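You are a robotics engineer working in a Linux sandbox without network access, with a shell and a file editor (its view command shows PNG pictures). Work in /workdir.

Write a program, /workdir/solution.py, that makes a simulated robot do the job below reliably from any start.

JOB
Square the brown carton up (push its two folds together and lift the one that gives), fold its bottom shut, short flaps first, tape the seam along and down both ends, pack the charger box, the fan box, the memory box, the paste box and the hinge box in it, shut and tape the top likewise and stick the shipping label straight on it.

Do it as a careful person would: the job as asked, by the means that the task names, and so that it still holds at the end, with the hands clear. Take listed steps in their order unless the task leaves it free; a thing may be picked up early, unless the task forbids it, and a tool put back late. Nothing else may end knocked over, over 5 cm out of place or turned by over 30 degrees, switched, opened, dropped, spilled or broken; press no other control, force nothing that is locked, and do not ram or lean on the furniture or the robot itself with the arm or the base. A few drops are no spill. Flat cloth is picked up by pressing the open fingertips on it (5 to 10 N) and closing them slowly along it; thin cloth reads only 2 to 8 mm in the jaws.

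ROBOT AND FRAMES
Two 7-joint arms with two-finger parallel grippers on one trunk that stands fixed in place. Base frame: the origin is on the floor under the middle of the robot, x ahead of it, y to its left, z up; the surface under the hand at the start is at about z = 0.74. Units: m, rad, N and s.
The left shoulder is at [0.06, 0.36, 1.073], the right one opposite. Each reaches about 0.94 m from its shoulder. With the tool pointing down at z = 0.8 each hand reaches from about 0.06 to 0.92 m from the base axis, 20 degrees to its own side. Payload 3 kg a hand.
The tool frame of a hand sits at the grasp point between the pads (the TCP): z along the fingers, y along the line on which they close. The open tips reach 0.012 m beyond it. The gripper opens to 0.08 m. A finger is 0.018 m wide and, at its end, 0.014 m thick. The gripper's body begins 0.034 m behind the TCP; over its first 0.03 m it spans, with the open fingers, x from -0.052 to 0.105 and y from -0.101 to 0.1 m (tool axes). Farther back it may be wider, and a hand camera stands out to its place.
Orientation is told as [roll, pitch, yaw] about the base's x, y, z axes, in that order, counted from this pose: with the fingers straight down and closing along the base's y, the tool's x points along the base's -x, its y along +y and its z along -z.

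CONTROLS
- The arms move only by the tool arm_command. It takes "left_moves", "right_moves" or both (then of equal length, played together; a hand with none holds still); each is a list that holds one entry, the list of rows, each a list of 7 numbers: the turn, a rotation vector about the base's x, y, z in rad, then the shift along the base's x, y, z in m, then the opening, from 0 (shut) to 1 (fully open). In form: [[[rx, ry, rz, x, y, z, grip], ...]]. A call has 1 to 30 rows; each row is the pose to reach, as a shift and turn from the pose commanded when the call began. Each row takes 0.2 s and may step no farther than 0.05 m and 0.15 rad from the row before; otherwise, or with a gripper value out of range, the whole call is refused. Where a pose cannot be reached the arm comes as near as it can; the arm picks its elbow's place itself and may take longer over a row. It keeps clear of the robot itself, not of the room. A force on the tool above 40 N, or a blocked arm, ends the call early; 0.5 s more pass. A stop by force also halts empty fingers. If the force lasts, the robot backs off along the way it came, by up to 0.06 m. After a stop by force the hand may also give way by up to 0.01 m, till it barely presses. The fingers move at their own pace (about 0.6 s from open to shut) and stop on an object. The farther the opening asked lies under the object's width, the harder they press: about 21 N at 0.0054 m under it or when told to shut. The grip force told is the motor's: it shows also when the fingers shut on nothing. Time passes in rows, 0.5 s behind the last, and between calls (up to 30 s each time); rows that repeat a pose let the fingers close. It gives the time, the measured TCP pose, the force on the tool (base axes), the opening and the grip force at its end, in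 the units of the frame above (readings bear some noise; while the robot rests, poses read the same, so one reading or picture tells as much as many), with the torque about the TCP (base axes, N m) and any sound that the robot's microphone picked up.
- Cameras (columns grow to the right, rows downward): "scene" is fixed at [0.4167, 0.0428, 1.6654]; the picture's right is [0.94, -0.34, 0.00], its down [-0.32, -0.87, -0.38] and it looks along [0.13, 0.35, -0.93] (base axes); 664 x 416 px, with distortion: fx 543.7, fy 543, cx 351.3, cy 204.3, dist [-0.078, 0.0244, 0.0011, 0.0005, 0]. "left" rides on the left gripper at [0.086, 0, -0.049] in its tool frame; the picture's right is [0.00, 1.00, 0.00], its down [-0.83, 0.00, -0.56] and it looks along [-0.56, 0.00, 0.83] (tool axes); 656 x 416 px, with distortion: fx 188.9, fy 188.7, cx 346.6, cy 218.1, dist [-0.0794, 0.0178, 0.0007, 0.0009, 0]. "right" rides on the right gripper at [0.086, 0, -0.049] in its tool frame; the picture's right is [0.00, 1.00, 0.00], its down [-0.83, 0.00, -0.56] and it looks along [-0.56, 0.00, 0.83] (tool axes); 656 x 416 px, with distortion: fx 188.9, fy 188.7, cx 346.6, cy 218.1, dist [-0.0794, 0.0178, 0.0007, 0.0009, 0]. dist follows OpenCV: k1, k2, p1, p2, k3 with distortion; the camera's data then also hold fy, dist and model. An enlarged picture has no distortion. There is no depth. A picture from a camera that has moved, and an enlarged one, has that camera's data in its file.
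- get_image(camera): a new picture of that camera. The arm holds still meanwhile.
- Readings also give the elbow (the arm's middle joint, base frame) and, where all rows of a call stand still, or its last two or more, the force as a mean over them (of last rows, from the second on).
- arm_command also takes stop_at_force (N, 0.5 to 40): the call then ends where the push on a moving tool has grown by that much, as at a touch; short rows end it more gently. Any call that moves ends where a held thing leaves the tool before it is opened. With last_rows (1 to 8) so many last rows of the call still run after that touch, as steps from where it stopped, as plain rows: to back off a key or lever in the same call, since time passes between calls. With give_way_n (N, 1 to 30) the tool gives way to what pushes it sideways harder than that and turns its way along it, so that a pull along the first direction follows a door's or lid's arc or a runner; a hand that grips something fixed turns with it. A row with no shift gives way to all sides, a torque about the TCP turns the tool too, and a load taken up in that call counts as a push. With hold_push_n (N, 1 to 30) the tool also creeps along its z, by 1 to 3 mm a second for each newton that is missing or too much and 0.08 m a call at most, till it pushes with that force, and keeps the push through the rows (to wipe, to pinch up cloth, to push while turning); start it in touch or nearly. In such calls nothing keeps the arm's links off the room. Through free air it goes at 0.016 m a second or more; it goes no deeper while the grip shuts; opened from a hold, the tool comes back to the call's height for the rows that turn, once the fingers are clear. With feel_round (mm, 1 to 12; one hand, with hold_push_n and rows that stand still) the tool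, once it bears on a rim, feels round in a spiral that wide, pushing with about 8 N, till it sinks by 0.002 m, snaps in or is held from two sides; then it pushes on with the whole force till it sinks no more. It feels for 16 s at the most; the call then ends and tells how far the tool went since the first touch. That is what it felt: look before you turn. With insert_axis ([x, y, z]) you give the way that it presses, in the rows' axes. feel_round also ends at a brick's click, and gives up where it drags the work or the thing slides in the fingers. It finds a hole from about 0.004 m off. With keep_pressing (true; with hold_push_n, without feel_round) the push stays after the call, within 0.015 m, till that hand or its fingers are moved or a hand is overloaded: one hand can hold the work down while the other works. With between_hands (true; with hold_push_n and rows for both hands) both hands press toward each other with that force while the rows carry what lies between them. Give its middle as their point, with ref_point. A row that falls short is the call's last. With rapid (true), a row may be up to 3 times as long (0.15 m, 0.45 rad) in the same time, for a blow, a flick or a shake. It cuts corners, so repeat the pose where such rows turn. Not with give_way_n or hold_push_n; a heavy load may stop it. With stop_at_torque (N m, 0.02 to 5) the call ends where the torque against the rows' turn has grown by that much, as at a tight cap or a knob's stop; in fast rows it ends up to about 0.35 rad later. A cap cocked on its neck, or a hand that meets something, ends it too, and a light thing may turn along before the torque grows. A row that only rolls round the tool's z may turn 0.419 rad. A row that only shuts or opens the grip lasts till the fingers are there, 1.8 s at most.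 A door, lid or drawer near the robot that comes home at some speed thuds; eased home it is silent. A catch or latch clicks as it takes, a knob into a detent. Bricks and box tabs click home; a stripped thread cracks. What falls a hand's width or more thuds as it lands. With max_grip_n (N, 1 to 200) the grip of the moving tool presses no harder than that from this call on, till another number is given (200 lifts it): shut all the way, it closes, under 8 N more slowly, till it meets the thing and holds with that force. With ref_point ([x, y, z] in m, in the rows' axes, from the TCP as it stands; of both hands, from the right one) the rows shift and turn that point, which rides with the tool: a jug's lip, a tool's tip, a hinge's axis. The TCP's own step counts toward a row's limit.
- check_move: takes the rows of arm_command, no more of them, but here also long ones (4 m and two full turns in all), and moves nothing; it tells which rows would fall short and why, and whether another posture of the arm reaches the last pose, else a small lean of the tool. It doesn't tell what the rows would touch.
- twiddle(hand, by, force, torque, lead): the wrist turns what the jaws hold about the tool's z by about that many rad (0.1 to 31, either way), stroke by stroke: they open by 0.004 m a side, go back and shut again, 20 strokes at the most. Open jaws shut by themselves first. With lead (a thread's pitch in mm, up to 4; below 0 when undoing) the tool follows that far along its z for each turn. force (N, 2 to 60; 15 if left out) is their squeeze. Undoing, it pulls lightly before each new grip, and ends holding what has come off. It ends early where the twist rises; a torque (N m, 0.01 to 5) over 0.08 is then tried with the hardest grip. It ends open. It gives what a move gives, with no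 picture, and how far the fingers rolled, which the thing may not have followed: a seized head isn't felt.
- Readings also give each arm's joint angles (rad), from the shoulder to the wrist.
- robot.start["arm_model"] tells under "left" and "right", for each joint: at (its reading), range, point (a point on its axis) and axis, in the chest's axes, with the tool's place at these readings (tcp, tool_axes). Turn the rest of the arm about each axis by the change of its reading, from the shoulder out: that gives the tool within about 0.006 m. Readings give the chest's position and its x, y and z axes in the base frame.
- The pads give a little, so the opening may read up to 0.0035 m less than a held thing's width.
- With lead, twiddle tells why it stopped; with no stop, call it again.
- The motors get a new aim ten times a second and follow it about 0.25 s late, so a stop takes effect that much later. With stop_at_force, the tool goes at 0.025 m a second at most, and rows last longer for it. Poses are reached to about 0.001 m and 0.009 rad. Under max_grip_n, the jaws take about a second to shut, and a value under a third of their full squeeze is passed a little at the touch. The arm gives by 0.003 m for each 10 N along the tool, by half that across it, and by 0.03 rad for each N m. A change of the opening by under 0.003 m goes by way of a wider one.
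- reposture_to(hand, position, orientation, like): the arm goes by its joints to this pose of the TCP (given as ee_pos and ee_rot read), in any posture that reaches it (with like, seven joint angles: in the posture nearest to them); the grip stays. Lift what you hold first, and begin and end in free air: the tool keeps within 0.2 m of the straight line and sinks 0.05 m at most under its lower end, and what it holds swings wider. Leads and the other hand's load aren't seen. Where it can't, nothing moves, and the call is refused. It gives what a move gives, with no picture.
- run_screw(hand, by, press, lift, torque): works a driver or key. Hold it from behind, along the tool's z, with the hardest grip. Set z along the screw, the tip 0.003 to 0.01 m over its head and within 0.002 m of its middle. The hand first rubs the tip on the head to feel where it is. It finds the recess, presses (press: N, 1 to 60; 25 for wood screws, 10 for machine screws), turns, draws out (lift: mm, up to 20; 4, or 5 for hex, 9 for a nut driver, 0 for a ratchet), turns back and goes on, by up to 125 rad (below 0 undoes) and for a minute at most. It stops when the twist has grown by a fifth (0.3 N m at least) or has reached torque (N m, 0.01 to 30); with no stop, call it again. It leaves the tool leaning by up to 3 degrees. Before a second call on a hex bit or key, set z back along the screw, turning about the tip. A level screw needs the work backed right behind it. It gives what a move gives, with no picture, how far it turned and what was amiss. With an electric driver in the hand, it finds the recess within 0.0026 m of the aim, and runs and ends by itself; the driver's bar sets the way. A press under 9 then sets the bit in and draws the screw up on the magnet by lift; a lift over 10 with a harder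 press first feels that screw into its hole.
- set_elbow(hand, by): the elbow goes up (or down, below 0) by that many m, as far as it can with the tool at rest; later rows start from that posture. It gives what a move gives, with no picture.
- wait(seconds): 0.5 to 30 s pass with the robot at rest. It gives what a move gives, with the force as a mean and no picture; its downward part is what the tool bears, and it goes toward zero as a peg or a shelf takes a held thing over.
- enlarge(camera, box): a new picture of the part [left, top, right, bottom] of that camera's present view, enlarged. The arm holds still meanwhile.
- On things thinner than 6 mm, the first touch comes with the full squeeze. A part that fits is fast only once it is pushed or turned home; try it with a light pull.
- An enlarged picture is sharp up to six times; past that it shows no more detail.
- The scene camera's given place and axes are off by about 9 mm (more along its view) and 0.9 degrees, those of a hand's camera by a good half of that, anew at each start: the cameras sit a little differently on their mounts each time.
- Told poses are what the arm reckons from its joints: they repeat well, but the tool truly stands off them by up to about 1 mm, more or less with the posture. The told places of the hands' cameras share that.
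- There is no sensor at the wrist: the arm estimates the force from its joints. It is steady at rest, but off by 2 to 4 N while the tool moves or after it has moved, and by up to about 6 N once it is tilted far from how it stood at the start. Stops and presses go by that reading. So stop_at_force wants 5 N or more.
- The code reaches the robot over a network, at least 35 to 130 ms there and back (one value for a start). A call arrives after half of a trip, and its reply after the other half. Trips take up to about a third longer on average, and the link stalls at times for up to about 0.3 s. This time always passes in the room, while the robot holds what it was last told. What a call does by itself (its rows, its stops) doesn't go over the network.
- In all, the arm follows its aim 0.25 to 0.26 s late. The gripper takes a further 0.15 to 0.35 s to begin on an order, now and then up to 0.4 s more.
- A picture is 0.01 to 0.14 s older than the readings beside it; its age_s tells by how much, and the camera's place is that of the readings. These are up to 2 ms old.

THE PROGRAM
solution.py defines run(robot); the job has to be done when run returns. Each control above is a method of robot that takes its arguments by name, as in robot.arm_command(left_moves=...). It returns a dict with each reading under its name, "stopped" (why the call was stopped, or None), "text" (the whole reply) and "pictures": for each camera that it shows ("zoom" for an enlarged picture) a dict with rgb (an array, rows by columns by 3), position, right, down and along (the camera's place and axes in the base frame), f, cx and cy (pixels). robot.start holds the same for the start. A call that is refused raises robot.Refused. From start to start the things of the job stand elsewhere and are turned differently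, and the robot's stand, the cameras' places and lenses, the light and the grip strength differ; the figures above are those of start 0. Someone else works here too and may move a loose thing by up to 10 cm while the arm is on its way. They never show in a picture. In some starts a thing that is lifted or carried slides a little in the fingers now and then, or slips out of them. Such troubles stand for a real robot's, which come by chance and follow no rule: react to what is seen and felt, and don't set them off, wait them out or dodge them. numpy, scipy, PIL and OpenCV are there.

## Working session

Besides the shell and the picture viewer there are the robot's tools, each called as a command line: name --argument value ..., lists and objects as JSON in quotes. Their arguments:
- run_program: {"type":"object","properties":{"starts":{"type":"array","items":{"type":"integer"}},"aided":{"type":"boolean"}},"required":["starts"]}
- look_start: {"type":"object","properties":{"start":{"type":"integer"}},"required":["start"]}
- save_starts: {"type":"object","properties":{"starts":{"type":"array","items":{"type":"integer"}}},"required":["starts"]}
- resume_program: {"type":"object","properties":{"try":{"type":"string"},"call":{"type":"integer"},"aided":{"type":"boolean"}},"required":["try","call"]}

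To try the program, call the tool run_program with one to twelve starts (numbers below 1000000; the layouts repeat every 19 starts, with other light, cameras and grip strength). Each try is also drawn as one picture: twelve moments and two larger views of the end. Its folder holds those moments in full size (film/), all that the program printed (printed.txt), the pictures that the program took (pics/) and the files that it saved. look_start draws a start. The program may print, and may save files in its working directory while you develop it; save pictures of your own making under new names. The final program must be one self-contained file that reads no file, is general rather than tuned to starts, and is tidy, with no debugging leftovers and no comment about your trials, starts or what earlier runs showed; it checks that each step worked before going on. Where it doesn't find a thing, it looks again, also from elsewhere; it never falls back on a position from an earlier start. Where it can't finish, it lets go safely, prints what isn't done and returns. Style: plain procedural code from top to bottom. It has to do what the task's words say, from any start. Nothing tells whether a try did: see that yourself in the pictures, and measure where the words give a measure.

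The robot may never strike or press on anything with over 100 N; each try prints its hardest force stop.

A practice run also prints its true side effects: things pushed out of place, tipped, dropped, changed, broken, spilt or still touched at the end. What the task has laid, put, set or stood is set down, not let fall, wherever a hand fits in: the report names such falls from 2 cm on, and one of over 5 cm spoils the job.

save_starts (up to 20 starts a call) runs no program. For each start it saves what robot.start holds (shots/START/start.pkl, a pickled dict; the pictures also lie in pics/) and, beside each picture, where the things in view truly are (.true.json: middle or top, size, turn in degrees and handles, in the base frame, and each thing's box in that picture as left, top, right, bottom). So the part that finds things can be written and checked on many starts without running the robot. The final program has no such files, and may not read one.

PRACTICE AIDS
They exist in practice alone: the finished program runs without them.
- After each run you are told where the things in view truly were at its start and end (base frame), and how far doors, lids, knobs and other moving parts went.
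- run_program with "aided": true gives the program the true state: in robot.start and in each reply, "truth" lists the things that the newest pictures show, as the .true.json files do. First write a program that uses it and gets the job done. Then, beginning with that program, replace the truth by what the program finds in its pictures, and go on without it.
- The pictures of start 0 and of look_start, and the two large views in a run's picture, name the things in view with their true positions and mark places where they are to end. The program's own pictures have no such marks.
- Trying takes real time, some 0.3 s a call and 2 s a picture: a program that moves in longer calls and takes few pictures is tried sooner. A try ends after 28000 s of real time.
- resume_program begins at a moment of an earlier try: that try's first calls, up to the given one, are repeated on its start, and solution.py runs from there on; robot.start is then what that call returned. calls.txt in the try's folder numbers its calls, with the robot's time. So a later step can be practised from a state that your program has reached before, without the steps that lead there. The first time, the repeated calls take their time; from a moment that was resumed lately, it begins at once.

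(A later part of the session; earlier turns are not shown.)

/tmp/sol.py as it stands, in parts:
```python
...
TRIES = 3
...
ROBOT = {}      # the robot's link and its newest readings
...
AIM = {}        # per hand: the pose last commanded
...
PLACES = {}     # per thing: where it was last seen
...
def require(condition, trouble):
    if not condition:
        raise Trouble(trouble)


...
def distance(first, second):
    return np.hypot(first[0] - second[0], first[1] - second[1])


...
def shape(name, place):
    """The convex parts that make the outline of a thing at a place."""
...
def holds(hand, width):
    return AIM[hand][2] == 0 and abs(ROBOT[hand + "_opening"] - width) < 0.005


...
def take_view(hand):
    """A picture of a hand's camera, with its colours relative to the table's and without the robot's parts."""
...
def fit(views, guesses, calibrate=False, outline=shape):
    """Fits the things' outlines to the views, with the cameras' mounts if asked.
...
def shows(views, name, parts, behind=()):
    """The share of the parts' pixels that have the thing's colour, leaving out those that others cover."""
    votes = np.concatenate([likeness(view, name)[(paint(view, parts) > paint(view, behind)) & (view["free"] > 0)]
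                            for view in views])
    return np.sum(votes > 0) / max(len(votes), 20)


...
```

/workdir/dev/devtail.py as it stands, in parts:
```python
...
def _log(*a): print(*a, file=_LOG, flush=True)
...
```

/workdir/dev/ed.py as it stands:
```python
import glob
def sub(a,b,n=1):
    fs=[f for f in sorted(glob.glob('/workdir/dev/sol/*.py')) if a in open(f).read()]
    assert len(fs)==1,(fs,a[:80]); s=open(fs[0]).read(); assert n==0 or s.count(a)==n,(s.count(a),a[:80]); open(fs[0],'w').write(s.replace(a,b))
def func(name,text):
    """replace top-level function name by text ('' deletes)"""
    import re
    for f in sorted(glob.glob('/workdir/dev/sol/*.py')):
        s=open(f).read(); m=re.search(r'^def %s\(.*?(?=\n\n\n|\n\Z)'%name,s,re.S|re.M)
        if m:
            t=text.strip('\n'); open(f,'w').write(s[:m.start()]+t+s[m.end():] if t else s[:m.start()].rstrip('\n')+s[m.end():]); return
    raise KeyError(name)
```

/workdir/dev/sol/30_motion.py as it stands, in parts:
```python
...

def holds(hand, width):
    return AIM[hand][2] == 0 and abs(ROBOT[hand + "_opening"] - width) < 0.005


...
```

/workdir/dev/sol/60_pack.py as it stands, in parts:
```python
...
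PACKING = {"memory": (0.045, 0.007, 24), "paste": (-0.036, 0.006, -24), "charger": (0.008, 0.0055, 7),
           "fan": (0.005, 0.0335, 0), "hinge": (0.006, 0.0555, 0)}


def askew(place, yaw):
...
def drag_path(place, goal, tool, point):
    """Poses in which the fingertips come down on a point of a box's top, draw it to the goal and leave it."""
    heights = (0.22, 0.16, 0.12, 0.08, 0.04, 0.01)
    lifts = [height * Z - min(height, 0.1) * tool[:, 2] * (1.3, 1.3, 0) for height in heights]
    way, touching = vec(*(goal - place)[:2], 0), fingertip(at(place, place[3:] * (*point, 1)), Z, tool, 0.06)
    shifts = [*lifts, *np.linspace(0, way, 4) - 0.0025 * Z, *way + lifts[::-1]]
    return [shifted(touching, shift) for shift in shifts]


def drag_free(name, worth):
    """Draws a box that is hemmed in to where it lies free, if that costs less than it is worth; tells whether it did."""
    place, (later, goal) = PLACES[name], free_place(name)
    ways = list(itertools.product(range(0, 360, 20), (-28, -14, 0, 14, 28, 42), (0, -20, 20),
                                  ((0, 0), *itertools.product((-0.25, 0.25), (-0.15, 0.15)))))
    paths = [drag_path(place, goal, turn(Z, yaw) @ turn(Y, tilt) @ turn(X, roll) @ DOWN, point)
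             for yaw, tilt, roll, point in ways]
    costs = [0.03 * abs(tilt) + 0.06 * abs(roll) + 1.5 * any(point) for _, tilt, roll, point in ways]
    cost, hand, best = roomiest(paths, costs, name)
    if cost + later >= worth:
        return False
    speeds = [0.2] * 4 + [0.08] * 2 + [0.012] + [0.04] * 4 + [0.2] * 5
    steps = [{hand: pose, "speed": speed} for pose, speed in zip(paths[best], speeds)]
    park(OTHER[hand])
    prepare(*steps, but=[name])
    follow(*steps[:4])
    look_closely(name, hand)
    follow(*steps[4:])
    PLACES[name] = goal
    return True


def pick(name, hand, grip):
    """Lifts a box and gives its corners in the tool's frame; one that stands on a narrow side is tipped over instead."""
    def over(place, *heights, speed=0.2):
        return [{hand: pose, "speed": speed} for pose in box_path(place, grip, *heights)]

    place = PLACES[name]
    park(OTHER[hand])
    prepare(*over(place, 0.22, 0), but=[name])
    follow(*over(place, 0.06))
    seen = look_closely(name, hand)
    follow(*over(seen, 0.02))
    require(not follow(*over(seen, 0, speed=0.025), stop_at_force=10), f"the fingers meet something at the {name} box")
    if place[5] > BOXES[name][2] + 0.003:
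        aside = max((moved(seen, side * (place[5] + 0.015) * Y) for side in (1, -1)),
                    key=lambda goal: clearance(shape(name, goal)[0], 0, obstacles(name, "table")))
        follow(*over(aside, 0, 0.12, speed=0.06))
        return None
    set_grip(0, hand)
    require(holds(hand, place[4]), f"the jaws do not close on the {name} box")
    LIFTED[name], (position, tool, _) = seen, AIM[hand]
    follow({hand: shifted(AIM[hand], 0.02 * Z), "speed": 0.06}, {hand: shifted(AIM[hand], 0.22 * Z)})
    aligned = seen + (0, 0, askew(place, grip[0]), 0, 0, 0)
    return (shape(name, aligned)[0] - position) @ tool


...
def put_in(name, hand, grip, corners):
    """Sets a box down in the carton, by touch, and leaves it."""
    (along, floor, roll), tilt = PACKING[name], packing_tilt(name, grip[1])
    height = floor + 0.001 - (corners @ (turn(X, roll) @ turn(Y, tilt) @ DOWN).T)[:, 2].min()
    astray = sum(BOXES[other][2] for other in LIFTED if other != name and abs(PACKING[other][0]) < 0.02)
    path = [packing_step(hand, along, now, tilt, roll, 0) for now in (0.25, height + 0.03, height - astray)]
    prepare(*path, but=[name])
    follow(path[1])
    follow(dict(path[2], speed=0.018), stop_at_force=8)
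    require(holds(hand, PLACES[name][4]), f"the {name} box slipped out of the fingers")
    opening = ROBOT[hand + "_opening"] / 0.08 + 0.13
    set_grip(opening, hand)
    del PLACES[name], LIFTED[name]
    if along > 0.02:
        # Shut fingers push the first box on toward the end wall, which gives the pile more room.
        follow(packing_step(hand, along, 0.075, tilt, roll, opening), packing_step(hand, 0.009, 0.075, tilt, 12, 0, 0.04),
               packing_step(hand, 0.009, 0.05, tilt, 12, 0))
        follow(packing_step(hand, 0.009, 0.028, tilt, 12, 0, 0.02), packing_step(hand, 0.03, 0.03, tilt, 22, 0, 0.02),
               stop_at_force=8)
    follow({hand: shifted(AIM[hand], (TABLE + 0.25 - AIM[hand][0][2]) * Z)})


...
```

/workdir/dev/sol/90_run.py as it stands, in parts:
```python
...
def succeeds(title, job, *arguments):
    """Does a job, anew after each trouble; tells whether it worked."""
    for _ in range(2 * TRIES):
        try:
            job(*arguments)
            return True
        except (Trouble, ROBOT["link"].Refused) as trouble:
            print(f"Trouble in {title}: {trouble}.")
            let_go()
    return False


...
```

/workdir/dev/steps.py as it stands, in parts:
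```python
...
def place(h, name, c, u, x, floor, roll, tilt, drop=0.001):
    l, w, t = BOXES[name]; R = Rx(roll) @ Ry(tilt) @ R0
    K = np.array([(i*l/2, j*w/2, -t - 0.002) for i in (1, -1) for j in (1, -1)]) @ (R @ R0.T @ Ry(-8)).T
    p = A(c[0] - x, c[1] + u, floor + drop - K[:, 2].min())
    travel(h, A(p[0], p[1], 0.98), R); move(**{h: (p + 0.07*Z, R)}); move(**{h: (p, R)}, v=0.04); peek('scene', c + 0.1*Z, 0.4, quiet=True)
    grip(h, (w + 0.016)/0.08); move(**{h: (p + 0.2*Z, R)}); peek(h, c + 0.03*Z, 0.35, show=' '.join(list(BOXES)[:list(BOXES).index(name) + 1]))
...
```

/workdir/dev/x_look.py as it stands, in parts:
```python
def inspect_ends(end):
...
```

```bash
cd /workdir/dev; cat sol/40_vision.py
```

```text
# ---------------------------------------------------------------- seeing

# Bounds of log(red / green), log(green / blue) and log(brightness), each less the table's.
COLOURS = {
    "table": ((-0.06, -0.065, -9), (0.075, 0.12, 9)),
    "flat": ((0.075, 0.0, -9), (0.27, 0.36, 9)),
    "bottom": ((0.075, 0.0, -9), (0.5, 0.8, 9)),
    "top": ((0.075, 0.0, -9), (0.5, 0.8, 9)),
    "gun": ((0.23, -9, -9), (9, 9, 9)),
    "label": ((-0.12, -0.22, -0.5), (0.02, -0.065, 9)),
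    "leaflet": ((-0.12, -0.22, -0.7), (0.02, -0.055, 9)),
    "charger": ((-0.13, -0.23, -1.0), (0.03, -0.06, 9)),
    "memory": ((-9, -0.14, -9), (-0.12, 9, 9)),
    "fan": ((-9, -9, -9), (-0.06, -0.25, 9)),
    "hinge": ((-0.08, 0.33, -9), (0.2, 9, 9)),
    "paste": ((0.26, 0.06, -9), (0.7, 9, 9)),
}


def project(view, points, mount=None):
    """Pixels of points in a view, allowing for the error of the camera's mount."""
    mount = CAMERAS[view["hand"]]["mount"] if mount is None else mount
    seen = ((points - view["position"]) @ view["axes"] - mount[:3]) @ turn(mount[3:], 1)
    depth = np.maximum(seen[..., 2], 1e-3)
    x, y = np.clip(seen[..., 0] / depth, -3, 3), np.clip(seen[..., 1] / depth, -3, 3)
    k1, k2, p1, p2, k3 = view["dist"]
    r = x * x + y * y
    scale = 1 + r * (k1 + r * (k2 + r * k3))
    return np.stack([view["cx"] + view["f"] * (x * scale + 2 * p1 * x * y + p2 * (r + 2 * x * x)),
                     view["cy"] + view["fy"] * (y * scale + 2 * p2 * x * y + p1 * (r + 2 * y * y))], -1)


def sample(image, pixels):
    flat = pixels.reshape(-1, pixels.shape[-2], 2).astype(np.float32)
    return cv2.remap(image, flat, None, cv2.INTER_LINEAR).reshape(pixels.shape[:-1] + image.shape[2:])


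def table_grid(middle, reach, cell, height=0.0):
    steps = np.arange(-round(reach / cell), round(reach / cell) + 1) * cell
    return vec(middle[0], middle[1], TABLE + height) + steps[:, None, None] * X + steps[None, :, None] * Y


def paint(view, parts):
    """The mask of the pixels that the parts cover."""
    mask = np.zeros(view["rgb"].shape[:2], np.uint8)
    for part in parts:
        cv2.fillConvexPoly(mask, cv2.convexHull(np.round(16 * project(view, part)).astype(np.int32)), 1, shift=4)
    return mask


def take_view(hand):
    """A picture of a hand's camera, with its colours relative to the table's and without the robot's parts."""
    view = dict(ROBOT["link"].get_image(camera=hand)["pictures"][hand], hand=hand)
    view["axes"] = np.column_stack([view["right"], view["down"], view["along"]])
    view.setdefault("dist", np.zeros(5))
    view.setdefault("fy", view["f"])
    view["rgb"] = cv2.GaussianBlur(np.asarray(view["rgb"], np.float32), (0, 0), 0.7)
    camera = CAMERAS.setdefault(hand, {"mount": np.zeros(6)})

    parts = []
    for name in SIDE:
        position, tool = pose_now(name)
        gap = ROBOT[name + "_opening"] / 2
        fingers = [block((0, side * (gap + out), z), size) for side in (1, -1) for out, z, size in
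                   ((0.007, 0.001, (0.023, 0.02, 0.028)), (0.02, -0.026, (0.024, 0.03, 0.026)))]
        parts += [position + finger @ tool.T for finger in fingers]
        if name != hand:
            for ball, radius in zip(arm_balls(name, joints_now(name))[0], ARMS[name]["radius"]):
                if (ball - view["position"]) @ view["axes"][:, 2] > 2 * radius:
                    parts.append(block(ball, 1.8 * radius))
    view["free"] = 1 - paint(view, parts).astype(np.float32)
    view["free"][-45:] = 0

    logs = np.log(view["rgb"] + 8)
    colour = np.dstack([logs[..., :2] - logs[..., 1:], logs.mean(2)])
    if "table" not in camera:
        camera["table"] = table_colour(view, colour)
    view["colour"] = colour - camera["table"]
    return view


def table_colour(view, colour):
    """The commonest colour on the table that is a little yellower than the room's greys."""
    def commonest(colours):
        counts, *edges = np.histogram2d(*colours[:, :2].T, bins=100, range=[(-0.5, 0.5)] * 2)
        peak = np.unravel_index(cv2.GaussianBlur(counts, (0, 0), 1.5).argmax(), counts.shape)
        middle = [edge[i] + 0.005 for edge, i in zip(edges, peak)]
        return np.median(colours[np.abs(colours[:, :2] - middle).max(1) < 0.03], axis=0)

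    grey = commonest(colour[-25:].reshape(-1, 3))
    pixels = project(view, table_grid(view["position"] + 0.3 * X, 0.35, 0.005))
    colours = sample(colour, pixels)[sample(view["free"], pixels) > 0.9]
    return commonest(colours[(np.abs(colours - grey - (0.06, 0.16, 0)) < (0.07, 0.08, 9)).all(1)])


def likeness(view, name):
    """Per pixel: 1 where it has the thing's colour, -1 where not, 0 where the robot hides it."""
    if name not in view:
        low, high = COLOURS[name]
        depth = np.minimum(view["colour"] - low, high - view["colour"]).min(2)
        view[name] = (np.clip(depth / 0.035, -1, 1) * view["free"]).astype(np.float32)
    return view[name]


def lookalikes(name):
    """The parts of other things that have a box's colour."""
    if name not in BOXES:
        return []
    return [*shape("gun", PLACES["gun"]), *shape("label", PLACES["label"]),
            at(PLACES["leaflet"], leaflet_part(LEAFLET[1]))]


def search(views, name, guess, reach, yaws):
    """The place near a guess where the thing's outline best covers its colour, and only that."""
    corners = np.vstack(shape(name, guess))
    radius = np.linalg.norm(corners[:, :2] - guess[:2], axis=1).max() + np.ptp(corners[:, 2])
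    cell = 0.003 if radius < 0.1 else 0.006
    height = corners[:, 2].mean() - TABLE
    grid = table_grid(guess, reach + radius + 0.03, cell, height)
    patch = table_grid(guess, radius + 0.03, cell, height)
    scores = 0
    for view in views:
        plan = sample(np.where(paint(view, lookalikes(name)), -1, likeness(view, name)), project(view, grid))
        pixels = project(view, patch)
        matches = []
        for yaw in yaws:
            inside = sample(paint(view, shape(name, vec(*guess[:2], yaw, *guess[3:]))), pixels)
            rim = cv2.dilate(inside, np.ones((7, 7), np.uint8)) - inside
            stencil = inside / max(inside.sum(), 1) - rim / max(rim.sum(), 1)
            matches.append(cv2.matchTemplate(plan, stencil.astype(np.float32), cv2.TM_CCORR))
        scores = scores + np.array(matches)
    spots = grid[len(patch) // 2:-(len(patch) // 2), len(patch) // 2:-(len(patch) // 2), :2]
    scores[:, (np.abs(spots - PLACES["table"][:2]) > vec(*TABLE_SIZE) / 2 + (0, 0.1 * (name in LIFTED))).any(2)] = -np.inf
    k, i, j = np.unravel_index(scores.argmax(), scores.shape)
    return vec(*spots[i, j], yaws[k], *guess[3:])


def match_outline(view, name, parts, span):
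    """Pairs points of the parts' outline with edges of the thing's colour up to span pixels away.

    Gives each point's weights on the corners, its outward normal, its edge's pixel and the edge's strength.
    """
    count, first = sum(map(len, parts)), 0
    weights, normals = [], []
    for part in parts:
        pixels = project(view, part).astype(np.float32)
        hull = cv2.convexHull(pixels, returnPoints=False)[:, 0]
        for a, b in zip(hull, np.roll(hull, -1)):
            along = pixels[b] - pixels[a]
            n = int(min(np.hypot(*along) / 3, 16))
            for share in (np.arange(n) + 0.5) / max(n, 1):
                weights.append(np.bincount([first + a, first + b], [1 - share, share], count))
                normals.append(vec(along[1], -along[0]) / np.hypot(*along))
        first += len(part)
    weights, normals = np.reshape(weights, (-1, count)), np.reshape(normals, (-1, 2))
    if not len(weights):
        return weights, normals, normals, np.zeros(0)
    pixels = project(view, weights @ np.vstack(parts))
    offsets = np.arange(-span - 2, span + 2.1, 0.5)
    lines = pixels[:, None] + offsets[:, None] * normals[:, None]
    like, rgb = sample(likeness(view, name), lines), sample(view["rgb"], lines)
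    drop = np.maximum(like[:, :-8] + like[:, 2:-6] - like[:, 6:-2] - like[:, 8:], 0) / 4
    edge = drop * np.linalg.norm(rgb[:, 5:-3] - rgb[:, 3:-5], axis=2)
    offsets = offsets[4:-4]
    best = offsets[(drop * (1 - 0.3 * np.abs(offsets) / span)).argmax(1)]
    edge = edge ** 2 * (np.abs(offsets - best[:, None]) <= 2) + 1e-9
    found = pixels + normals * (edge @ offsets / edge.sum(1))[:, None]
    outer = sample(paint(view, parts), pixels + 2.5 * normals) == 0
    keep = outer & (sample(view["free"], lines).min(1) > 0.9)
    return weights[keep], normals[keep], found[keep], drop.max(1)[keep]


def fit(views, guesses, calibrate=False, outline=shape):
    """Fits the things' outlines to the views, with the cameras' mounts if asked.

    Gives, per thing, its place and the share of its outline that lies on an edge of its colour.
    """
    state = dict(guesses, **{hand: camera["mount"] for hand, camera in CAMERAS.items()})
    loose = dict.fromkeys(HINGE, (3, 8, 8, 8, 8)) | ({"gun": (15, 15, 0.02)} if "gun" in LIFTED else {})
    spread = {name: vec(0.03, 0.03, 15, *loose.get(name, 0 * place[3:])) for name, place in guesses.items()}
    spread.update({hand: calibrate * vec(0.005, 0.005, 0.005, 0.5, 0.5, 0.5) for hand in CAMERAS})
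    start, scale = np.concatenate(list(state.values())), np.concatenate([spread[key] for key in state])
    cuts = np.cumsum([len(value) for value in state.values()])[:-1]

    def unpack(change):
        values = start.copy()
        values[scale > 0] += change * scale[scale > 0]
        return dict(zip(state, np.split(values, cuts)))

    def misses(change):
        now = unpack(change)
        corners = {name: np.vstack(outline(name, now[name])) for name in guesses}
        return [np.sum((project(view, weights @ corners[name], now[view["hand"]]) - found) * normals, axis=1)
                for view, name, weights, normals, found, _ in pairs]

    change = np.zeros(np.count_nonzero(scale))
    for span in (12, 8, 4, 3):
        now = unpack(change)
        pairs = [(view, name, *match_outline(view, name, outline(name, now[name]), span))
                 for view in views for name in guesses]
        strong = np.concatenate([pair[-1] for pair in pairs]) > 0.3
        soft = span / 5
        change = least_squares(lambda c: np.r_[soft * np.arcsinh(np.concatenate(misses(c))[strong] / soft), c], change,
                               method="lm", max_nfev=8 * (len(change) + 1)).x
    hits = strong & (np.abs(np.concatenate(misses(change))) < 2)
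    owner = np.concatenate([[pair[1]] * len(pair[-1]) for pair in pairs])
    now = unpack(change)
    for hand, camera in CAMERAS.items():
        camera["mount"] = now[hand]
    return {name: (now[name], hits[owner == name].sum() / max(np.sum(owner == name), 20)) for name in guesses}
```

```bash
cd /workdir/dev; python3 - <<'E'
from ed import *
sub('''(-28, -14, 0, 14, 28, 42), (0, -20, 20),''','''(-28, -12, 12, 26, 42), (0, -20, 20),''')
sub('''Poses in which the fingertips come down on''','''Poses in which the fingertips' edges come down on''')
sub('''def holds(hand, width):
    return AIM[hand][2] == 0 and abs(ROBOT[hand + "_opening"] - width) < 0.005''','''def holds(hand, width, excess=0.005):
    return AIM[hand][2] == 0 and -0.005 < ROBOT[hand + "_opening"] - width < excess''')
sub('''require(holds(hand, place[4]), f"the jaws''','''require(holds(hand, place[4], ASKEW_WIDTH), f"the jaws''')
sub('''require(holds(hand, PLACES[name][4]), f"the''','''require(holds(hand, PLACES[name][4], ASKEW_WIDTH), f"the''')
sub('''           "fan": (0.005, 0.0335, 0), "hinge": (0.006, 0.0555, 0)}
''','''           "fan": (0.005, 0.0335, 0), "hinge": (0.006, 0.0555, 0)}
ASKEW_WIDTH = 0.02      # how much wider a box may read that sits askew in the jaws
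''')
sub('''for _ in range(2 * TRIES):''','''for _ in range(3 * TRIES):''')
E
cat build.py x_look.py tab.py
```

```text
"""build.py final | build.py [last=N] [snap=1] [resume=RUNDIR:JOB] [extra=file]"""
import sys,glob,pickle,base64,py_compile
src=''.join(open(f).read() for f in sorted(glob.glob('/workdir/dev/sol/*.py')))
if 'final' not in sys.argv:
    o=dict(a.split('=') for a in sys.argv[1:]); opt={'first':0,'last':int(o.get('last',99)),'snap':int(o.get('snap',1)),'png':int(o.get('png',0))}; state=''
    opt.update(peek=o.get('peek','').split(','),rows=int(o.get('rows',30)),size=float(o.get('size',.55)))
    if 'resume' in o:
        d,j=o['resume'].split(':'); d=glob.glob('/workdir/runs/'+d)[0]; D=pickle.load(open(d+'/dev.pkl','rb')); s=dict(D['states'][int(j)],start=D['start']); opt['first']=int(j)
        import json,numpy as np
        s['start'].setdefault('scene',{k:np.array(v) for k,v in json.load(open(d+'/pics/000_scene.json')).items()}) if 'scene' not in s['start'] else 0
        state=base64.b64encode(pickle.dumps(s)).decode(); print('resume',d,'call',s['n'],'t',s['ROBOT']['time_s'],open(d+'/calls.txt').read().splitlines()[s['n']-2:s['n']+1])
    src+='\n_OPT = %r\n_STATE = %r\n'%(opt,state)+(open(o['extra']).read() if 'extra' in o else '')+open('/workdir/dev/devtail.py').read()
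open('/workdir/solution.py','w').write(src); py_compile.compile('/workdir/solution.py',doraise=True); print(len(src.splitlines()),'lines')

def inspect_ends(end):
    place = PLACES[end]; top = HINGE[end]['long']
    park('left')
    for side, x, y, yaw in ((-1, -.13, 0, 0), (1, .125, -.07, 150)):
        p = at(place, (x, y, 0))
        try:
            prepare({'right': look_pose(-1, p[0], p[1], top + .12, yaw)}); follow({'right': look_pose(-1, p[0], p[1], top + .035, yaw)})
            v = take_view('right'); u = project(v, at(place, (side * .11, 0, top - .035)))
            ROBOT['link'].enlarge(camera='right', box=[int(u[0] - 96), int(u[1] - 60), int(u[0] + 96), int(u[1] + 60)])
            follow({'right': look_pose(-1, p[0], p[1], top + .12, yaw)})
        except Trouble as t: _log('inspect', t)
    follow({'right': look_pose(-1, place[0], place[1] - .15, .35, 90)})
"""tab.py RUNGLOB [x y yaw top]: rectify end walls in the zoom pictures; 2 px per mm, lines each 10 mm"""
import sys,glob,json,pickle,numpy as np,cv2
sys.path.insert(0,'/workdir/dev'); import rv
ims=[]; M=rv.load()
for d in sorted(glob.glob('/workdir/runs/'+sys.argv[1])):
    R=rv.Run(d.split('/')[-1],M)
    for v in R.D['views']:
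        if 'zoom' not in v['file'] or 'inspect' not in v['where']: continue
        end='top' if 'top' in v['places'] else 'bottom'; P=v['places'][end]; top=M.HINGE[end]['long']+.00175; c=v['pic']
        side=np.sign((np.array(c['position'])-M.at(P,(0,0,0)))@M.turn(M.Z,P[2])[:,0])
        y,z=np.meshgrid(np.arange(-.05,.085,.0005),np.arange(.012,-.1,-.0005)); G=M.at(P,np.dstack([0*y+side*.1135,side*-y,top+z]))-c['position']
        w=G@c['along']; im=cv2.remap(cv2.imread(v['file']),(c['cx']+c['f']*(G@c['right'])/w).astype('f'),(c['cy']+c['f']*(G@c['down'])/w).astype('f'),1)
        im=cv2.convertScaleAbs(im,alpha=1.5); im[24::20,::6]=255; cv2.putText(im,'%s %s %s'%(d.split('start')[1],end,'far' if side>0 else 'near'),(2,218),0,.5,(0,255,255)); ims.append(im)
ims+=[0*ims[0]]*(-len(ims)%4 if len(ims)>4 else 0)
cv2.imwrite('/workdir/v/a.png',np.vstack([np.hstack(ims[k:k+4]) for k in range(0,len(ims),4)]))
```

```bash
cd /workdir; cp dev/x_look.py dev/x_grip.py; cat >> dev/x_grip.py <<'E'

_set_grip = set_grip
def set_grip(opening, *hands):
    f = _sys._getframe(1)
    if f.f_code.co_name == 'pick':
        name, seen = f.f_locals['name'], f.f_locals['seen']; v = take_view(hands[0]); now, q = fit([v], {name: seen})[name]
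        _D['views'][-1]['grip'] = (name, seen, f.f_locals['grip'])
        _log('    ATGRIP', name, f.f_locals['grip'], 'q%.2f d%.0f yaw%.1f shows %.2f' % (q, 1000 * distance(now, seen), now[2] - seen[2], shows([v], name, shape(name, seen))))
    _set_grip(opening, *hands)
_press_label, _tape_shut = press_label, tape_shut
def press_label():
    _press_label()
    try: inspect_ends('top')
    except Exception as e: _log('inspect', e)
def tape_shut(end):
    _tape_shut(end)
    try: end == 'bottom' and inspect_ends(end)
    except Exception as e: _log('inspect', e)
E
python3 dev/build.py extra=dev/x_grip.py snap=0
```

```text
1885 lines
```

run_program --starts '[107,105,110,111,112,113,114,115,116,117]' --aided true

```text
start 107: the program ran to its end; ended at 959 s after 429 calls; force stops 0; side effects: none; picture: runs/070_start107/film.png
truly, at the start (base frame, m): brown carton middle [0.43, 0.241, 0.742], turned -92.0 degrees; charger box middle [0.645, 0.482, 0.755], turned -15.0 degrees; brown carton inside top [0.39, 0.243, 0.818], turned -92.0 degrees; fan box middle [0.632, 0.368, 0.751], turned -165.0 degrees; memory box middle [0.61, 0.126, 0.749], turned 101.0 degrees; paste box middle [0.637, 0.253, 0.752], turned 35.0 degrees; hinge box middle [0.709, 0.04, 0.752], turned 34.0 degrees; shipping label middle [0.426, 0.458, 0.815], turned -84.0 degrees; brown carton back top flap middle [0.508, 0.088, 0.751], turned to 0.0 degrees (shut 90.0, open 0.0); label feeder middle [0.452, 0.461, 0.777], turned -84.0 degrees; brown carton back wall middle [0.424, 0.091, 0.751], turned to 178.0 degrees (shut 90.0, open 0.0); brown carton right top flap middle [0.502, 0.053, 0.744], turned to -0.0 degrees (shut 90.0, open 0.0); brown carton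 right wall middle [0.423, 0.056, 0.744], turned to 2.0 degrees (shut 90.0, open 0.0); brown carton back bottom flap middle [0.34, 0.095, 0.751], turned to 0.0 degrees (shut 90.0, open 0.0); brown carton right bottom flap middle [0.343, 0.059, 0.744], turned to -0.0 degrees (shut 90.0, open 0.0); red tape gun middle [0.502, -0.111, 0.769], turned 10.0 degrees
truly, at the end (base frame, m): brown carton middle [0.466, 0.215, 0.787], turned 12.0 degrees; charger box middle [0.487, 0.15, 0.76], turned -63.0 degrees; memory box middle [0.546, 0.163, 0.756], turned 109.0 degrees; shipping label middle [0.474, 0.176, 0.835], turned -78.0 degrees; brown carton back top flap middle [0.49, 0.102, 0.833], turned to 90.3 degrees (shut 90.0, open 0.0); brown carton left top flap middle [0.409, 0.125, 0.829], turned to 90.0 degrees (shut 90.0, open 0.0); brown carton back wall middle [0.497, 0.064, 0.787], turned to 90.3 degrees (shut 90.0, open 0.0); brown carton right top flap middle [0.554, 0.154, 0.829], turned to 90.0 degrees (shut 90.0, open 0.0); brown carton front top flap middle [0.473, 0.177, 0.833], turned to 90.3 degrees (shut 90.0, open 0.0); red tape gun middle [0.503, -0.108, 0.769], turned 10.0 degrees; brown carton left wall middle [0.372, 0.117, 0.787], turned to 89.7 degrees (shut 90.0, open 0.0); brown carton right wall middle [0.591, 0.162, 0.787], turned to 89.7 degrees (shut 90.0, open 0.0); brown carton right bottom flap middle [0.554, 0.154, 0.745], turned to 89.7 degrees (shut 90.0, open 0.0); red plug middle [0.528, -0.261, 0.745], turned -90.0 degrees
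truly, parts that move: brown carton back top flap turns from 90 (shut) to 0 (open) degrees: 0 at the start, -80.9 to 90.3 on the way, 90.3 at the end; brown carton back wall turns from 90 (shut) to 0 (open) degrees: 178 at the start, 45 to 178 on the way, 90.3 at the end; brown carton right top flap turns from 90 (shut) to 0 (open) degrees: -0 at the start, -89.8 to 146.4 on the way, 90 at the end; brown carton right wall turns from 90 (shut) to 0 (open) degrees: 2 at the start, 2 to 135 on the way, 89.7 at the end; brown carton back bottom flap turns from 90 (shut) to 0 (open) degrees: 0 at the start, -0.4 to 90.3 on the way, 90 at the end; brown carton right bottom flap turns from 90 (shut) to 0 (open) degrees: -0 at the start, -0 to 149 on the way, 89.7 at the end; brown carton left bottom flap turns from 90 (shut) to 0 (open) degrees: 0 at the start, 0 to 144.7 on the way, 89.7 at the end; brown carton left wall turns from 90 (shut) to 0 (open) degrees: 2 at the start, 2 to 135 on the way, 89.7 at the end
The carton is packed, taped and labelled.

start 105: the program ran to its end; ended at 969 s after 446 calls; force stops 0; side effects: none; picture: runs/070_start105/film.png
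truly, at the start (base frame, m): brown carton middle [0.47, 0.203, 0.742], turned -75.0 degrees; charger box middle [0.746, 0.383, 0.755], turned 171.0 degrees; brown carton inside top [0.432, 0.193, 0.818], turned -75.0 degrees; fan box middle [0.692, 0.241, 0.751], turned -162.0 degrees; memory box middle [0.726, 0.135, 0.749], turned -178.0 degrees; paste box middle [0.654, 0.109, 0.752], turned -91.0 degrees; hinge box middle [0.761, 0.04, 0.752], turned 13.0 degrees; shipping label middle [0.438, 0.447, 0.815], turned -86.0 degrees; label feeder middle [0.464, 0.449, 0.777], turned -86.0 degrees; brown carton right bottom flap middle [0.441, 0.004, 0.744], turned to -0.0 degrees (shut 90.0, open 0.0); brown carton right wall middle [0.518, 0.024, 0.744], turned to 2.0 degrees (shut 90.0, open 0.0); brown carton back bottom flap middle [0.428, 0.037, 0.751], turned to 0.0 degrees (shut 90.0, open 0.0); brown carton back wall middle [0.509, 0.058, 0.751], turned to 178.0 degrees (shut 90.0, open 0.0); red tape gun middle [0.552, -0.161, 0.769], turned 10.0 degrees; brown carton right top flap middle [0.595, 0.045, 0.744], turned to -0.0 degrees (shut 90.0, open 0.0); brown carton back top flap middle [0.59, 0.08, 0.751], turned to 0.0 degrees (shut 90.0, open 0.0)
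truly, at the end (base frame, m): brown carton middle [0.498, 0.16, 0.787], turned 12.0 degrees; charger box middle [0.521, 0.104, 0.758], turned -77.0 degrees; shipping label middle [0.509, 0.121, 0.835], turned -78.0 degrees; brown carton back top flap middle [0.523, 0.047, 0.833], turned to 90.3 degrees (shut 90.0, open 0.0); brown carton left top flap middle [0.442, 0.07, 0.829], turned to 90.0 degrees (shut 90.0, open 0.0); brown carton back wall middle [0.531, 0.01, 0.787], turned to 90.6 degrees (shut 90.0, open 0.0); brown carton right top flap middle [0.587, 0.1, 0.829], turned to 90.0 degrees (shut 90.0, open 0.0); brown carton front top flap middle [0.506, 0.123, 0.833], turned to 90.3 degrees (shut 90.0, open 0.0); red tape gun middle [0.552, -0.161, 0.769], turned 10.0 degrees; brown carton left wall middle [0.405, 0.062, 0.787], turned to 89.4 degrees (shut 90.0, open 0.0); brown carton right wall middle [0.624, 0.108, 0.787], turned to 89.4 degrees (shut 90.0, open 0.0); brown carton right bottom flap middle [0.587, 0.1, 0.745], turned to 89.7 degrees (shut 90.0, open 0.0); red plug middle [0.578, -0.311, 0.745], turned -90.0 degrees; red lead middle [0.469, -0.343, 0.743]
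truly, parts that move: brown carton right bottom flap turns from 90 (shut) to 0 (open) degrees: -0 at the start, -0 to 149.6 on the way, 89.7 at the end; brown carton right wall turns from 90 (shut) to 0 (open) degrees: 2 at the start, 2 to 135 on the way, 89.4 at the end; brown carton back bottom flap turns from 90 (shut) to 0 (open) degrees: 0 at the start, -0.4 to 90.4 on the way, 90 at the end; brown carton back wall turns from 90 (shut) to 0 (open) degrees: 178 at the start, 45 to 178 on the way, 90.6 at the end; brown carton right top flap turns from 90 (shut) to 0 (open) degrees: -0 at the start, -90.5 to 146.3 on the way, 90 at the end; brown carton back top flap turns from 90 (shut) to 0 (open) degrees: 0 at the start, -81.6 to 90.3 on the way, 90.3 at the end; brown carton left top flap turns from 90 (shut) to 0 (open) degrees: 0 at the start, -90.3 to 138.9 on the way, 90 at the end; brown carton left wall turns from 90 (shut) to 0 (open) degrees: 2 at the start, 2 to 135 on the way, 89.4 at the end
Trouble in packing the memory box: the memory has moved.
The carton is packed, taped and labelled.

start 110: the program ran to its end; ended at 999 s after 466 calls; force stops 0; side effects: none; picture: runs/070_start110/film.png
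truly, at the start (base frame, m): charger box middle [0.734, 0.406, 0.755], turned 30.0 degrees; brown carton inside top [0.479, 0.162, 0.818], turned -112.0 degrees; fan box middle [0.739, 0.249, 0.751], turned 142.0 degrees; memory box middle [0.719, 0.146, 0.749], turned 80.0 degrees; paste box middle [0.737, 0.062, 0.752], turned -5.0 degrees; hinge box middle [0.643, 0.0, 0.752], turned 90.0 degrees; shipping label middle [0.53, 0.407, 0.815], turned -84.0 degrees; brown carton back top flap middle [0.537, -0.023, 0.751], turned to 0.0 degrees (shut 90.0, open 0.0); label feeder middle [0.556, 0.409, 0.777], turned -84.0 degrees; brown carton right top flap middle [0.52, -0.054, 0.744], turned to -0.0 degrees (shut 90.0, open 0.0); brown carton back wall middle [0.46, 0.009, 0.751], turned to 178.0 degrees (shut 90.0, open 0.0); red tape gun middle [0.552, -0.161, 0.769], turned 10.0 degrees; brown carton right wall middle [0.446, -0.024, 0.744], turned to 2.0 degrees (shut 90.0, open 0.0); brown carton front top flap middle [0.593, 0.116, 0.742], turned to 0.0 degrees (shut 90.0, open 0.0); brown carton left top flap middle [0.603, 0.15, 0.748], turned to 0.0 degrees (shut 90.0, open 0.0); brown carton left bottom flap middle [0.455, 0.21, 0.748], turned to 0.0 degrees (shut 90.0, open 0.0)
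truly, at the end (base frame, m): brown carton middle [0.499, 0.162, 0.787], turned 12.0 degrees; memory box middle [0.58, 0.112, 0.756], turned 110.0 degrees; shipping label middle [0.507, 0.124, 0.835], turned -78.0 degrees; brown carton back top flap middle [0.523, 0.05, 0.833], turned to 90.2 degrees (shut 90.0, open 0.0); brown carton left top flap middle [0.443, 0.072, 0.829], turned to 90.0 degrees (shut 90.0, open 0.0); brown carton back wall middle [0.531, 0.012, 0.787], turned to 90.3 degrees (shut 90.0, open 0.0); brown carton right top flap middle [0.587, 0.103, 0.829], turned to 90.0 degrees (shut 90.0, open 0.0); brown carton front top flap middle [0.507, 0.125, 0.833], turned to 90.3 degrees (shut 90.0, open 0.0); red tape gun middle [0.555, -0.157, 0.769], turned 10.0 degrees; brown carton left wall middle [0.405, 0.064, 0.787], turned to 89.7 degrees (shut 90.0, open 0.0); brown carton right wall middle [0.624, 0.11, 0.787], turned to 89.7 degrees (shut 90.0, open 0.0); brown carton right bottom flap middle [0.587, 0.102, 0.745], turned to 89.7 degrees (shut 90.0, open 0.0); red plug middle [0.578, -0.311, 0.745], turned -90.0 degrees; red lead middle [0.469, -0.342, 0.743]
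truly, parts that move: brown carton back top flap turns from 90 (shut) to 0 (open) degrees: 0 at the start, -81 to 90.3 on the way, 90.2 at the end; brown carton right top flap turns from 90 (shut) to 0 (open) degrees: -0 at the start, -90.2 to 146.3 on the way, 90 at the end; brown carton back wall turns from 90 (shut) to 0 (open) degrees: 178 at the start, 45 to 178 on the way, 90.3 at the end; brown carton right wall turns from 90 (shut) to 0 (open) degrees: 2 at the start, 2 to 135 on the way, 89.7 at the end; brown carton front top flap turns from 90 (shut) to 0 (open) degrees: 0 at the start, -81 to 90.3 on the way, 90.3 at the end; brown carton left top flap turns from 90 (shut) to 0 (open) degrees: 0 at the start, -90.2 to 139.1 on the way, 90 at the end; brown carton left bottom flap turns from 90 (shut) to 0 (open) degrees: 0 at the start, 0 to 140.8 on the way, 89.7 at the end; brown carton front bottom flap turns from 90 (shut) to 0 (open) degrees: 0 at the start, -0.4 to 90.4 on the way, 90 at the end
Trouble in packing the fan box: stopped (left hand): the held thing left the tool; the commanded pose is now the measured one.
Trouble in packing the hinge box: stopped (left hand): the held thing left the tool; the commanded pose is now the measured one.
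The carton is packed, taped and labelled.

start 111: the program ran to its end; ended at 927 s after 419 calls; force stops 0; side effects: none; picture: runs/070_start111/film.png
truly, at the start (base frame, m): charger box middle [0.657, 0.416, 0.755], turned -121.0 degrees; brown carton inside top [0.423, 0.265, 0.818], turned -90.0 degrees; fan box middle [0.648, 0.285, 0.751], turned -88.0 degrees; memory box middle [0.633, 0.174, 0.749], turned -121.0 degrees; paste box middle [0.648, 0.1, 0.752], turned -2.0 degrees; hinge box middle [0.648, 0.035, 0.752], turned 0.0 degrees; shipping label middle [0.473, 0.49, 0.815], turned -90.0 degrees; label feeder middle [0.499, 0.49, 0.777], turned -90.0 degrees; brown carton left bottom flap middle [0.383, 0.3, 0.748], turned to 0.0 degrees (shut 90.0, open 0.0); red tape gun middle [0.502, -0.111, 0.769], turned 10.0 degrees; brown carton back wall middle [0.463, 0.115, 0.751], turned to 178.0 degrees (shut 90.0, open 0.0); brown carton left wall middle [0.463, 0.3, 0.748], turned to 2.0 degrees (shut 90.0, open 0.0); brown carton back top flap middle [0.547, 0.115, 0.751], turned to 0.0 degrees (shut 90.0, open 0.0); brown carton front bottom flap middle [0.379, 0.265, 0.742], turned to 0.0 degrees (shut 90.0, open 0.0); brown carton back bottom flap middle [0.379, 0.115, 0.751], turned to 0.0 degrees (shut 90.0, open 0.0); brown carton left top flap middle [0.543, 0.3, 0.748], turned to 0.0 degrees (shut 90.0, open 0.0)
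truly, at the end (base frame, m): brown carton middle [0.443, 0.206, 0.787], turned 13.0 degrees; charger box middle [0.467, 0.144, 0.76], turned 112.0 degrees; shipping label middle [0.453, 0.169, 0.835], turned -77.0 degrees; brown carton back top flap middle [0.469, 0.093, 0.833], turned to 90.3 degrees (shut 90.0, open 0.0); brown carton left top flap middle [0.389, 0.114, 0.829], turned to 90.0 degrees (shut 90.0, open 0.0); brown carton back wall middle [0.478, 0.056, 0.787], turned to 90.2 degrees (shut 90.0, open 0.0); brown carton right top flap middle [0.532, 0.147, 0.829], turned to 90.0 degrees (shut 90.0, open 0.0); brown carton front top flap middle [0.452, 0.169, 0.833], turned to 90.3 degrees (shut 90.0, open 0.0); red tape gun middle [0.504, -0.106, 0.769], turned 9.0 degrees; brown carton left wall middle [0.352, 0.106, 0.787], turned to 89.8 degrees (shut 90.0, open 0.0); brown carton right wall middle [0.569, 0.156, 0.787], turned to 89.8 degrees (shut 90.0, open 0.0); brown carton right bottom flap middle [0.532, 0.147, 0.745], turned to 89.7 degrees (shut 90.0, open 0.0); red plug middle [0.528, -0.261, 0.745], turned -90.0 degrees; red lead middle [0.419, -0.292, 0.743]
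truly, parts that move: brown carton left bottom flap turns from 90 (shut) to 0 (open) degrees: 0 at the start, 0 to 142.4 on the way, 89.7 at the end; brown carton back wall turns from 90 (shut) to 0 (open) degrees: 178 at the start, 45 to 178 on the way, 90.2 at the end; brown carton left wall turns from 90 (shut) to 0 (open) degrees: 2 at the start, 2 to 135 on the way, 89.8 at the end; brown carton back top flap turns from 90 (shut) to 0 (open) degrees: 0 at the start, -81.2 to 90.3 on the way, 90.3 at the end; brown carton front bottom flap turns from 90 (shut) to 0 (open) degrees: 0 at the start, -0.2 to 90.4 on the way, 90 at the end; brown carton back bottom flap turns from 90 (shut) to 0 (open) degrees: 0 at the start, -0.3 to 90.4 on the way, 90 at the end; brown carton left top flap turns from 90 (shut) to 0 (open) degrees: 0 at the start, -90.5 to 139 on the way, 90 at the end; brown carton front top flap turns from 90 (shut) to 0 (open) degrees: 0 at the start, -81.6 to 90.3 on the way, 90.3 at the end
The carton is packed, taped and labelled.

start 112: the program ran to its end; ended at 1040 s after 450 calls; force stops 0; side effects: none; picture: runs/070_start112/film.png
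truly, at the start (base frame, m): charger box middle [0.768, 0.398, 0.755], turned 93.0 degrees; brown carton inside top [0.588, 0.218, 0.818], turned -87.0 degrees; fan box middle [0.803, 0.243, 0.751], turned -81.0 degrees; memory box middle [0.815, 0.129, 0.749], turned 178.0 degrees; paste box middle [0.813, 0.059, 0.752], turned -15.0 degrees; hinge box middle [0.827, -0.003, 0.752], turned 1.0 degrees; shipping label middle [0.596, 0.428, 0.815], turned -90.0 degrees; brown carton left bottom flap middle [0.546, 0.251, 0.748], turned to 0.0 degrees (shut 90.0, open 0.0); brown carton front bottom flap middle [0.543, 0.216, 0.742], turned to 0.0 degrees (shut 90.0, open 0.0); label feeder middle [0.622, 0.428, 0.777], turned -90.0 degrees; brown carton left wall middle [0.626, 0.255, 0.748], turned to 2.0 degrees (shut 90.0, open 0.0); brown carton left top flap middle [0.705, 0.258, 0.748], turned to 0.0 degrees (shut 90.0, open 0.0); brown carton back bottom flap middle [0.55, 0.066, 0.751], turned to 0.0 degrees (shut 90.0, open 0.0); yellow lead middle [0.569, -0.466, 0.743]; brown carton front top flap middle [0.711, 0.223, 0.742], turned to 0.0 degrees (shut 90.0, open 0.0); brown carton back wall middle [0.634, 0.07, 0.751], turned to 178.0 degrees (shut 90.0, open 0.0)
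truly, at the end (base frame, m): brown carton middle [0.554, 0.141, 0.787], turned 12.0 degrees; charger box middle [0.578, 0.075, 0.76], turned 99.0 degrees; shipping label middle [0.564, 0.103, 0.835], turned -78.0 degrees; brown carton back top flap middle [0.58, 0.028, 0.833], turned to 90.3 degrees (shut 90.0, open 0.0); brown carton left top flap middle [0.498, 0.051, 0.829], turned to 90.5 degrees (shut 90.0, open 0.0); brown carton back wall middle [0.587, -0.009, 0.787], turned to 91.0 degrees (shut 90.0, open 0.0); brown carton right top flap middle [0.643, 0.08, 0.829], turned to 90.0 degrees (shut 90.0, open 0.0); brown carton front top flap middle [0.562, 0.103, 0.833], turned to 90.3 degrees (shut 90.0, open 0.0); red tape gun middle [0.654, -0.156, 0.769], turned 10.0 degrees; brown carton left wall middle [0.461, 0.043, 0.787], turned to 89.0 degrees (shut 90.0, open 0.0); brown carton right wall middle [0.68, 0.088, 0.787], turned to 89.0 degrees (shut 90.0, open 0.0); brown carton back bottom flap middle [0.58, 0.028, 0.742], turned to 90.0 degrees (shut 90.0, open 0.0); brown carton right bottom flap middle [0.643, 0.08, 0.745], turned to 89.7 degrees (shut 90.0, open 0.0); red plug middle [0.678, -0.311, 0.745], turned -90.0 degrees; red lead middle [0.569, -0.343, 0.743]
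truly, parts that move: brown carton left bottom flap turns from 90 (shut) to 0 (open) degrees: 0 at the start, 0 to 143.9 on the way, 89.7 at the end; brown carton front bottom flap turns from 90 (shut) to 0 (open) degrees: 0 at the start, -0.5 to 90.3 on the way, 90 at the end; brown carton left wall turns from 90 (shut) to 0 (open) degrees: 2 at the start, 2 to 135 on the way, 89 at the end; brown carton left top flap turns from 90 (shut) to 0 (open) degrees: 0 at the start, -90.4 to 149.3 on the way, 90.5 at the end; brown carton back bottom flap turns from 90 (shut) to 0 (open) degrees: 0 at the start, -0.2 to 90.4 on the way, 90 at the end; brown carton front top flap turns from 90 (shut) to 0 (open) degrees: 0 at the start, -80.6 to 90.3 on the way, 90.3 at the end; brown carton back wall turns from 90 (shut) to 0 (open) degrees: 178 at the start, 45 to 178 on the way, 91 at the end; brown carton right bottom flap turns from 90 (shut) to 0 (open) degrees: -0 at the start, -0 to 149.8 on the way, 89.7 at the end
The carton is packed, taped and labelled.

start 113: the program ran to its end; ended at 945 s after 417 calls; force stops 0; side effects: none; picture: runs/070_start113/film.png
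truly, at the start (base frame, m): charger box middle [0.766, 0.393, 0.755], turned -170.0 degrees; brown carton inside top [0.437, 0.174, 0.818], turned -90.0 degrees; fan box middle [0.645, 0.364, 0.751], turned -16.0 degrees; memory box middle [0.758, 0.194, 0.749], turned -109.0 degrees; paste box middle [0.666, 0.109, 0.752], turned 22.0 degrees; hinge box middle [0.751, -0.029, 0.752], turned 10.0 degrees; shipping label middle [0.508, 0.45, 0.815], turned -88.0 degrees; brown carton back top flap middle [0.56, 0.023, 0.751], turned to 0.0 degrees (shut 90.0, open 0.0); brown carton back wall middle [0.476, 0.024, 0.751], turned to 178.0 degrees (shut 90.0, open 0.0); red tape gun middle [0.552, -0.161, 0.769], turned 10.0 degrees; brown carton front top flap middle [0.56, 0.173, 0.742], turned to 0.0 degrees (shut 90.0, open 0.0); brown carton left top flap middle [0.556, 0.208, 0.748], turned to 0.0 degrees (shut 90.0, open 0.0); brown carton back bottom flap middle [0.392, 0.024, 0.751], turned to 0.0 degrees (shut 90.0, open 0.0); brown carton left wall middle [0.476, 0.209, 0.748], turned to 2.0 degrees (shut 90.0, open 0.0); carton leaflet middle [0.92, 0.1, 0.873], turned -86.0 degrees; brown carton front bottom flap middle [0.393, 0.174, 0.742], turned to 0.0 degrees (shut 90.0, open 0.0)
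truly, at the end (base frame, m): brown carton middle [0.477, 0.17, 0.787], turned 13.0 degrees; charger box middle [0.502, 0.106, 0.76], turned -76.0 degrees; shipping label middle [0.488, 0.131, 0.835], turned -78.0 degrees; brown carton back top flap middle [0.503, 0.057, 0.833], turned to 90.3 degrees (shut 90.0, open 0.0); brown carton left top flap middle [0.422, 0.079, 0.829], turned to 90.0 degrees (shut 90.0, open 0.0); brown carton back wall middle [0.511, 0.02, 0.787], turned to 90.4 degrees (shut 90.0, open 0.0); brown carton right top flap middle [0.566, 0.11, 0.829], turned to 90.0 degrees (shut 90.0, open 0.0); brown carton front top flap middle [0.485, 0.132, 0.833], turned to 90.3 degrees (shut 90.0, open 0.0); red tape gun middle [0.554, -0.161, 0.769], turned 10.0 degrees; brown carton left wall middle [0.385, 0.07, 0.787], turned to 89.6 degrees (shut 90.0, open 0.0); brown carton right wall middle [0.603, 0.119, 0.787], turned to 89.6 degrees (shut 90.0, open 0.0); brown carton right bottom flap middle [0.566, 0.11, 0.745], turned to 89.7 degrees (shut 90.0, open 0.0); red plug middle [0.578, -0.311, 0.745], turned -90.0 degrees
truly, parts that move: brown carton back top flap turns from 90 (shut) to 0 (open) degrees: 0 at the start, -80 to 90.3 on the way, 90.3 at the end; brown carton back wall turns from 90 (shut) to 0 (open) degrees: 178 at the start, 45 to 178 on the way, 90.4 at the end; brown carton front top flap turns from 90 (shut) to 0 (open) degrees: 0 at the start, -81.4 to 90.3 on the way, 90.3 at the end; brown carton left top flap turns from 90 (shut) to 0 (open) degrees: 0 at the start, -89.8 to 139 on the way, 90 at the end; brown carton back bottom flap turns from 90 (shut) to 0 (open) degrees: 0 at the start, -0.6 to 90.4 on the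 way, 90 at the end; brown carton left wall turns from 90 (shut) to 0 (open) degrees: 2 at the start, 2 to 135 on the way, 89.6 at the end; brown carton front bottom flap turns from 90 (shut) to 0 (open) degrees: 0 at the start, -0.2 to 90.4 on the way, 90 at the end; brown carton left bottom flap turns from 90 (shut) to 0 (open) degrees: 0 at the start, 0 to 149.6 on the way, 89.7 at the end
The carton is packed, taped and labelled.

start 114: the program ran to its end; ended at 432 s after 219 calls; force stops 9, the hardest at 50 N; side effects: none; picture: runs/070_start114/film.png
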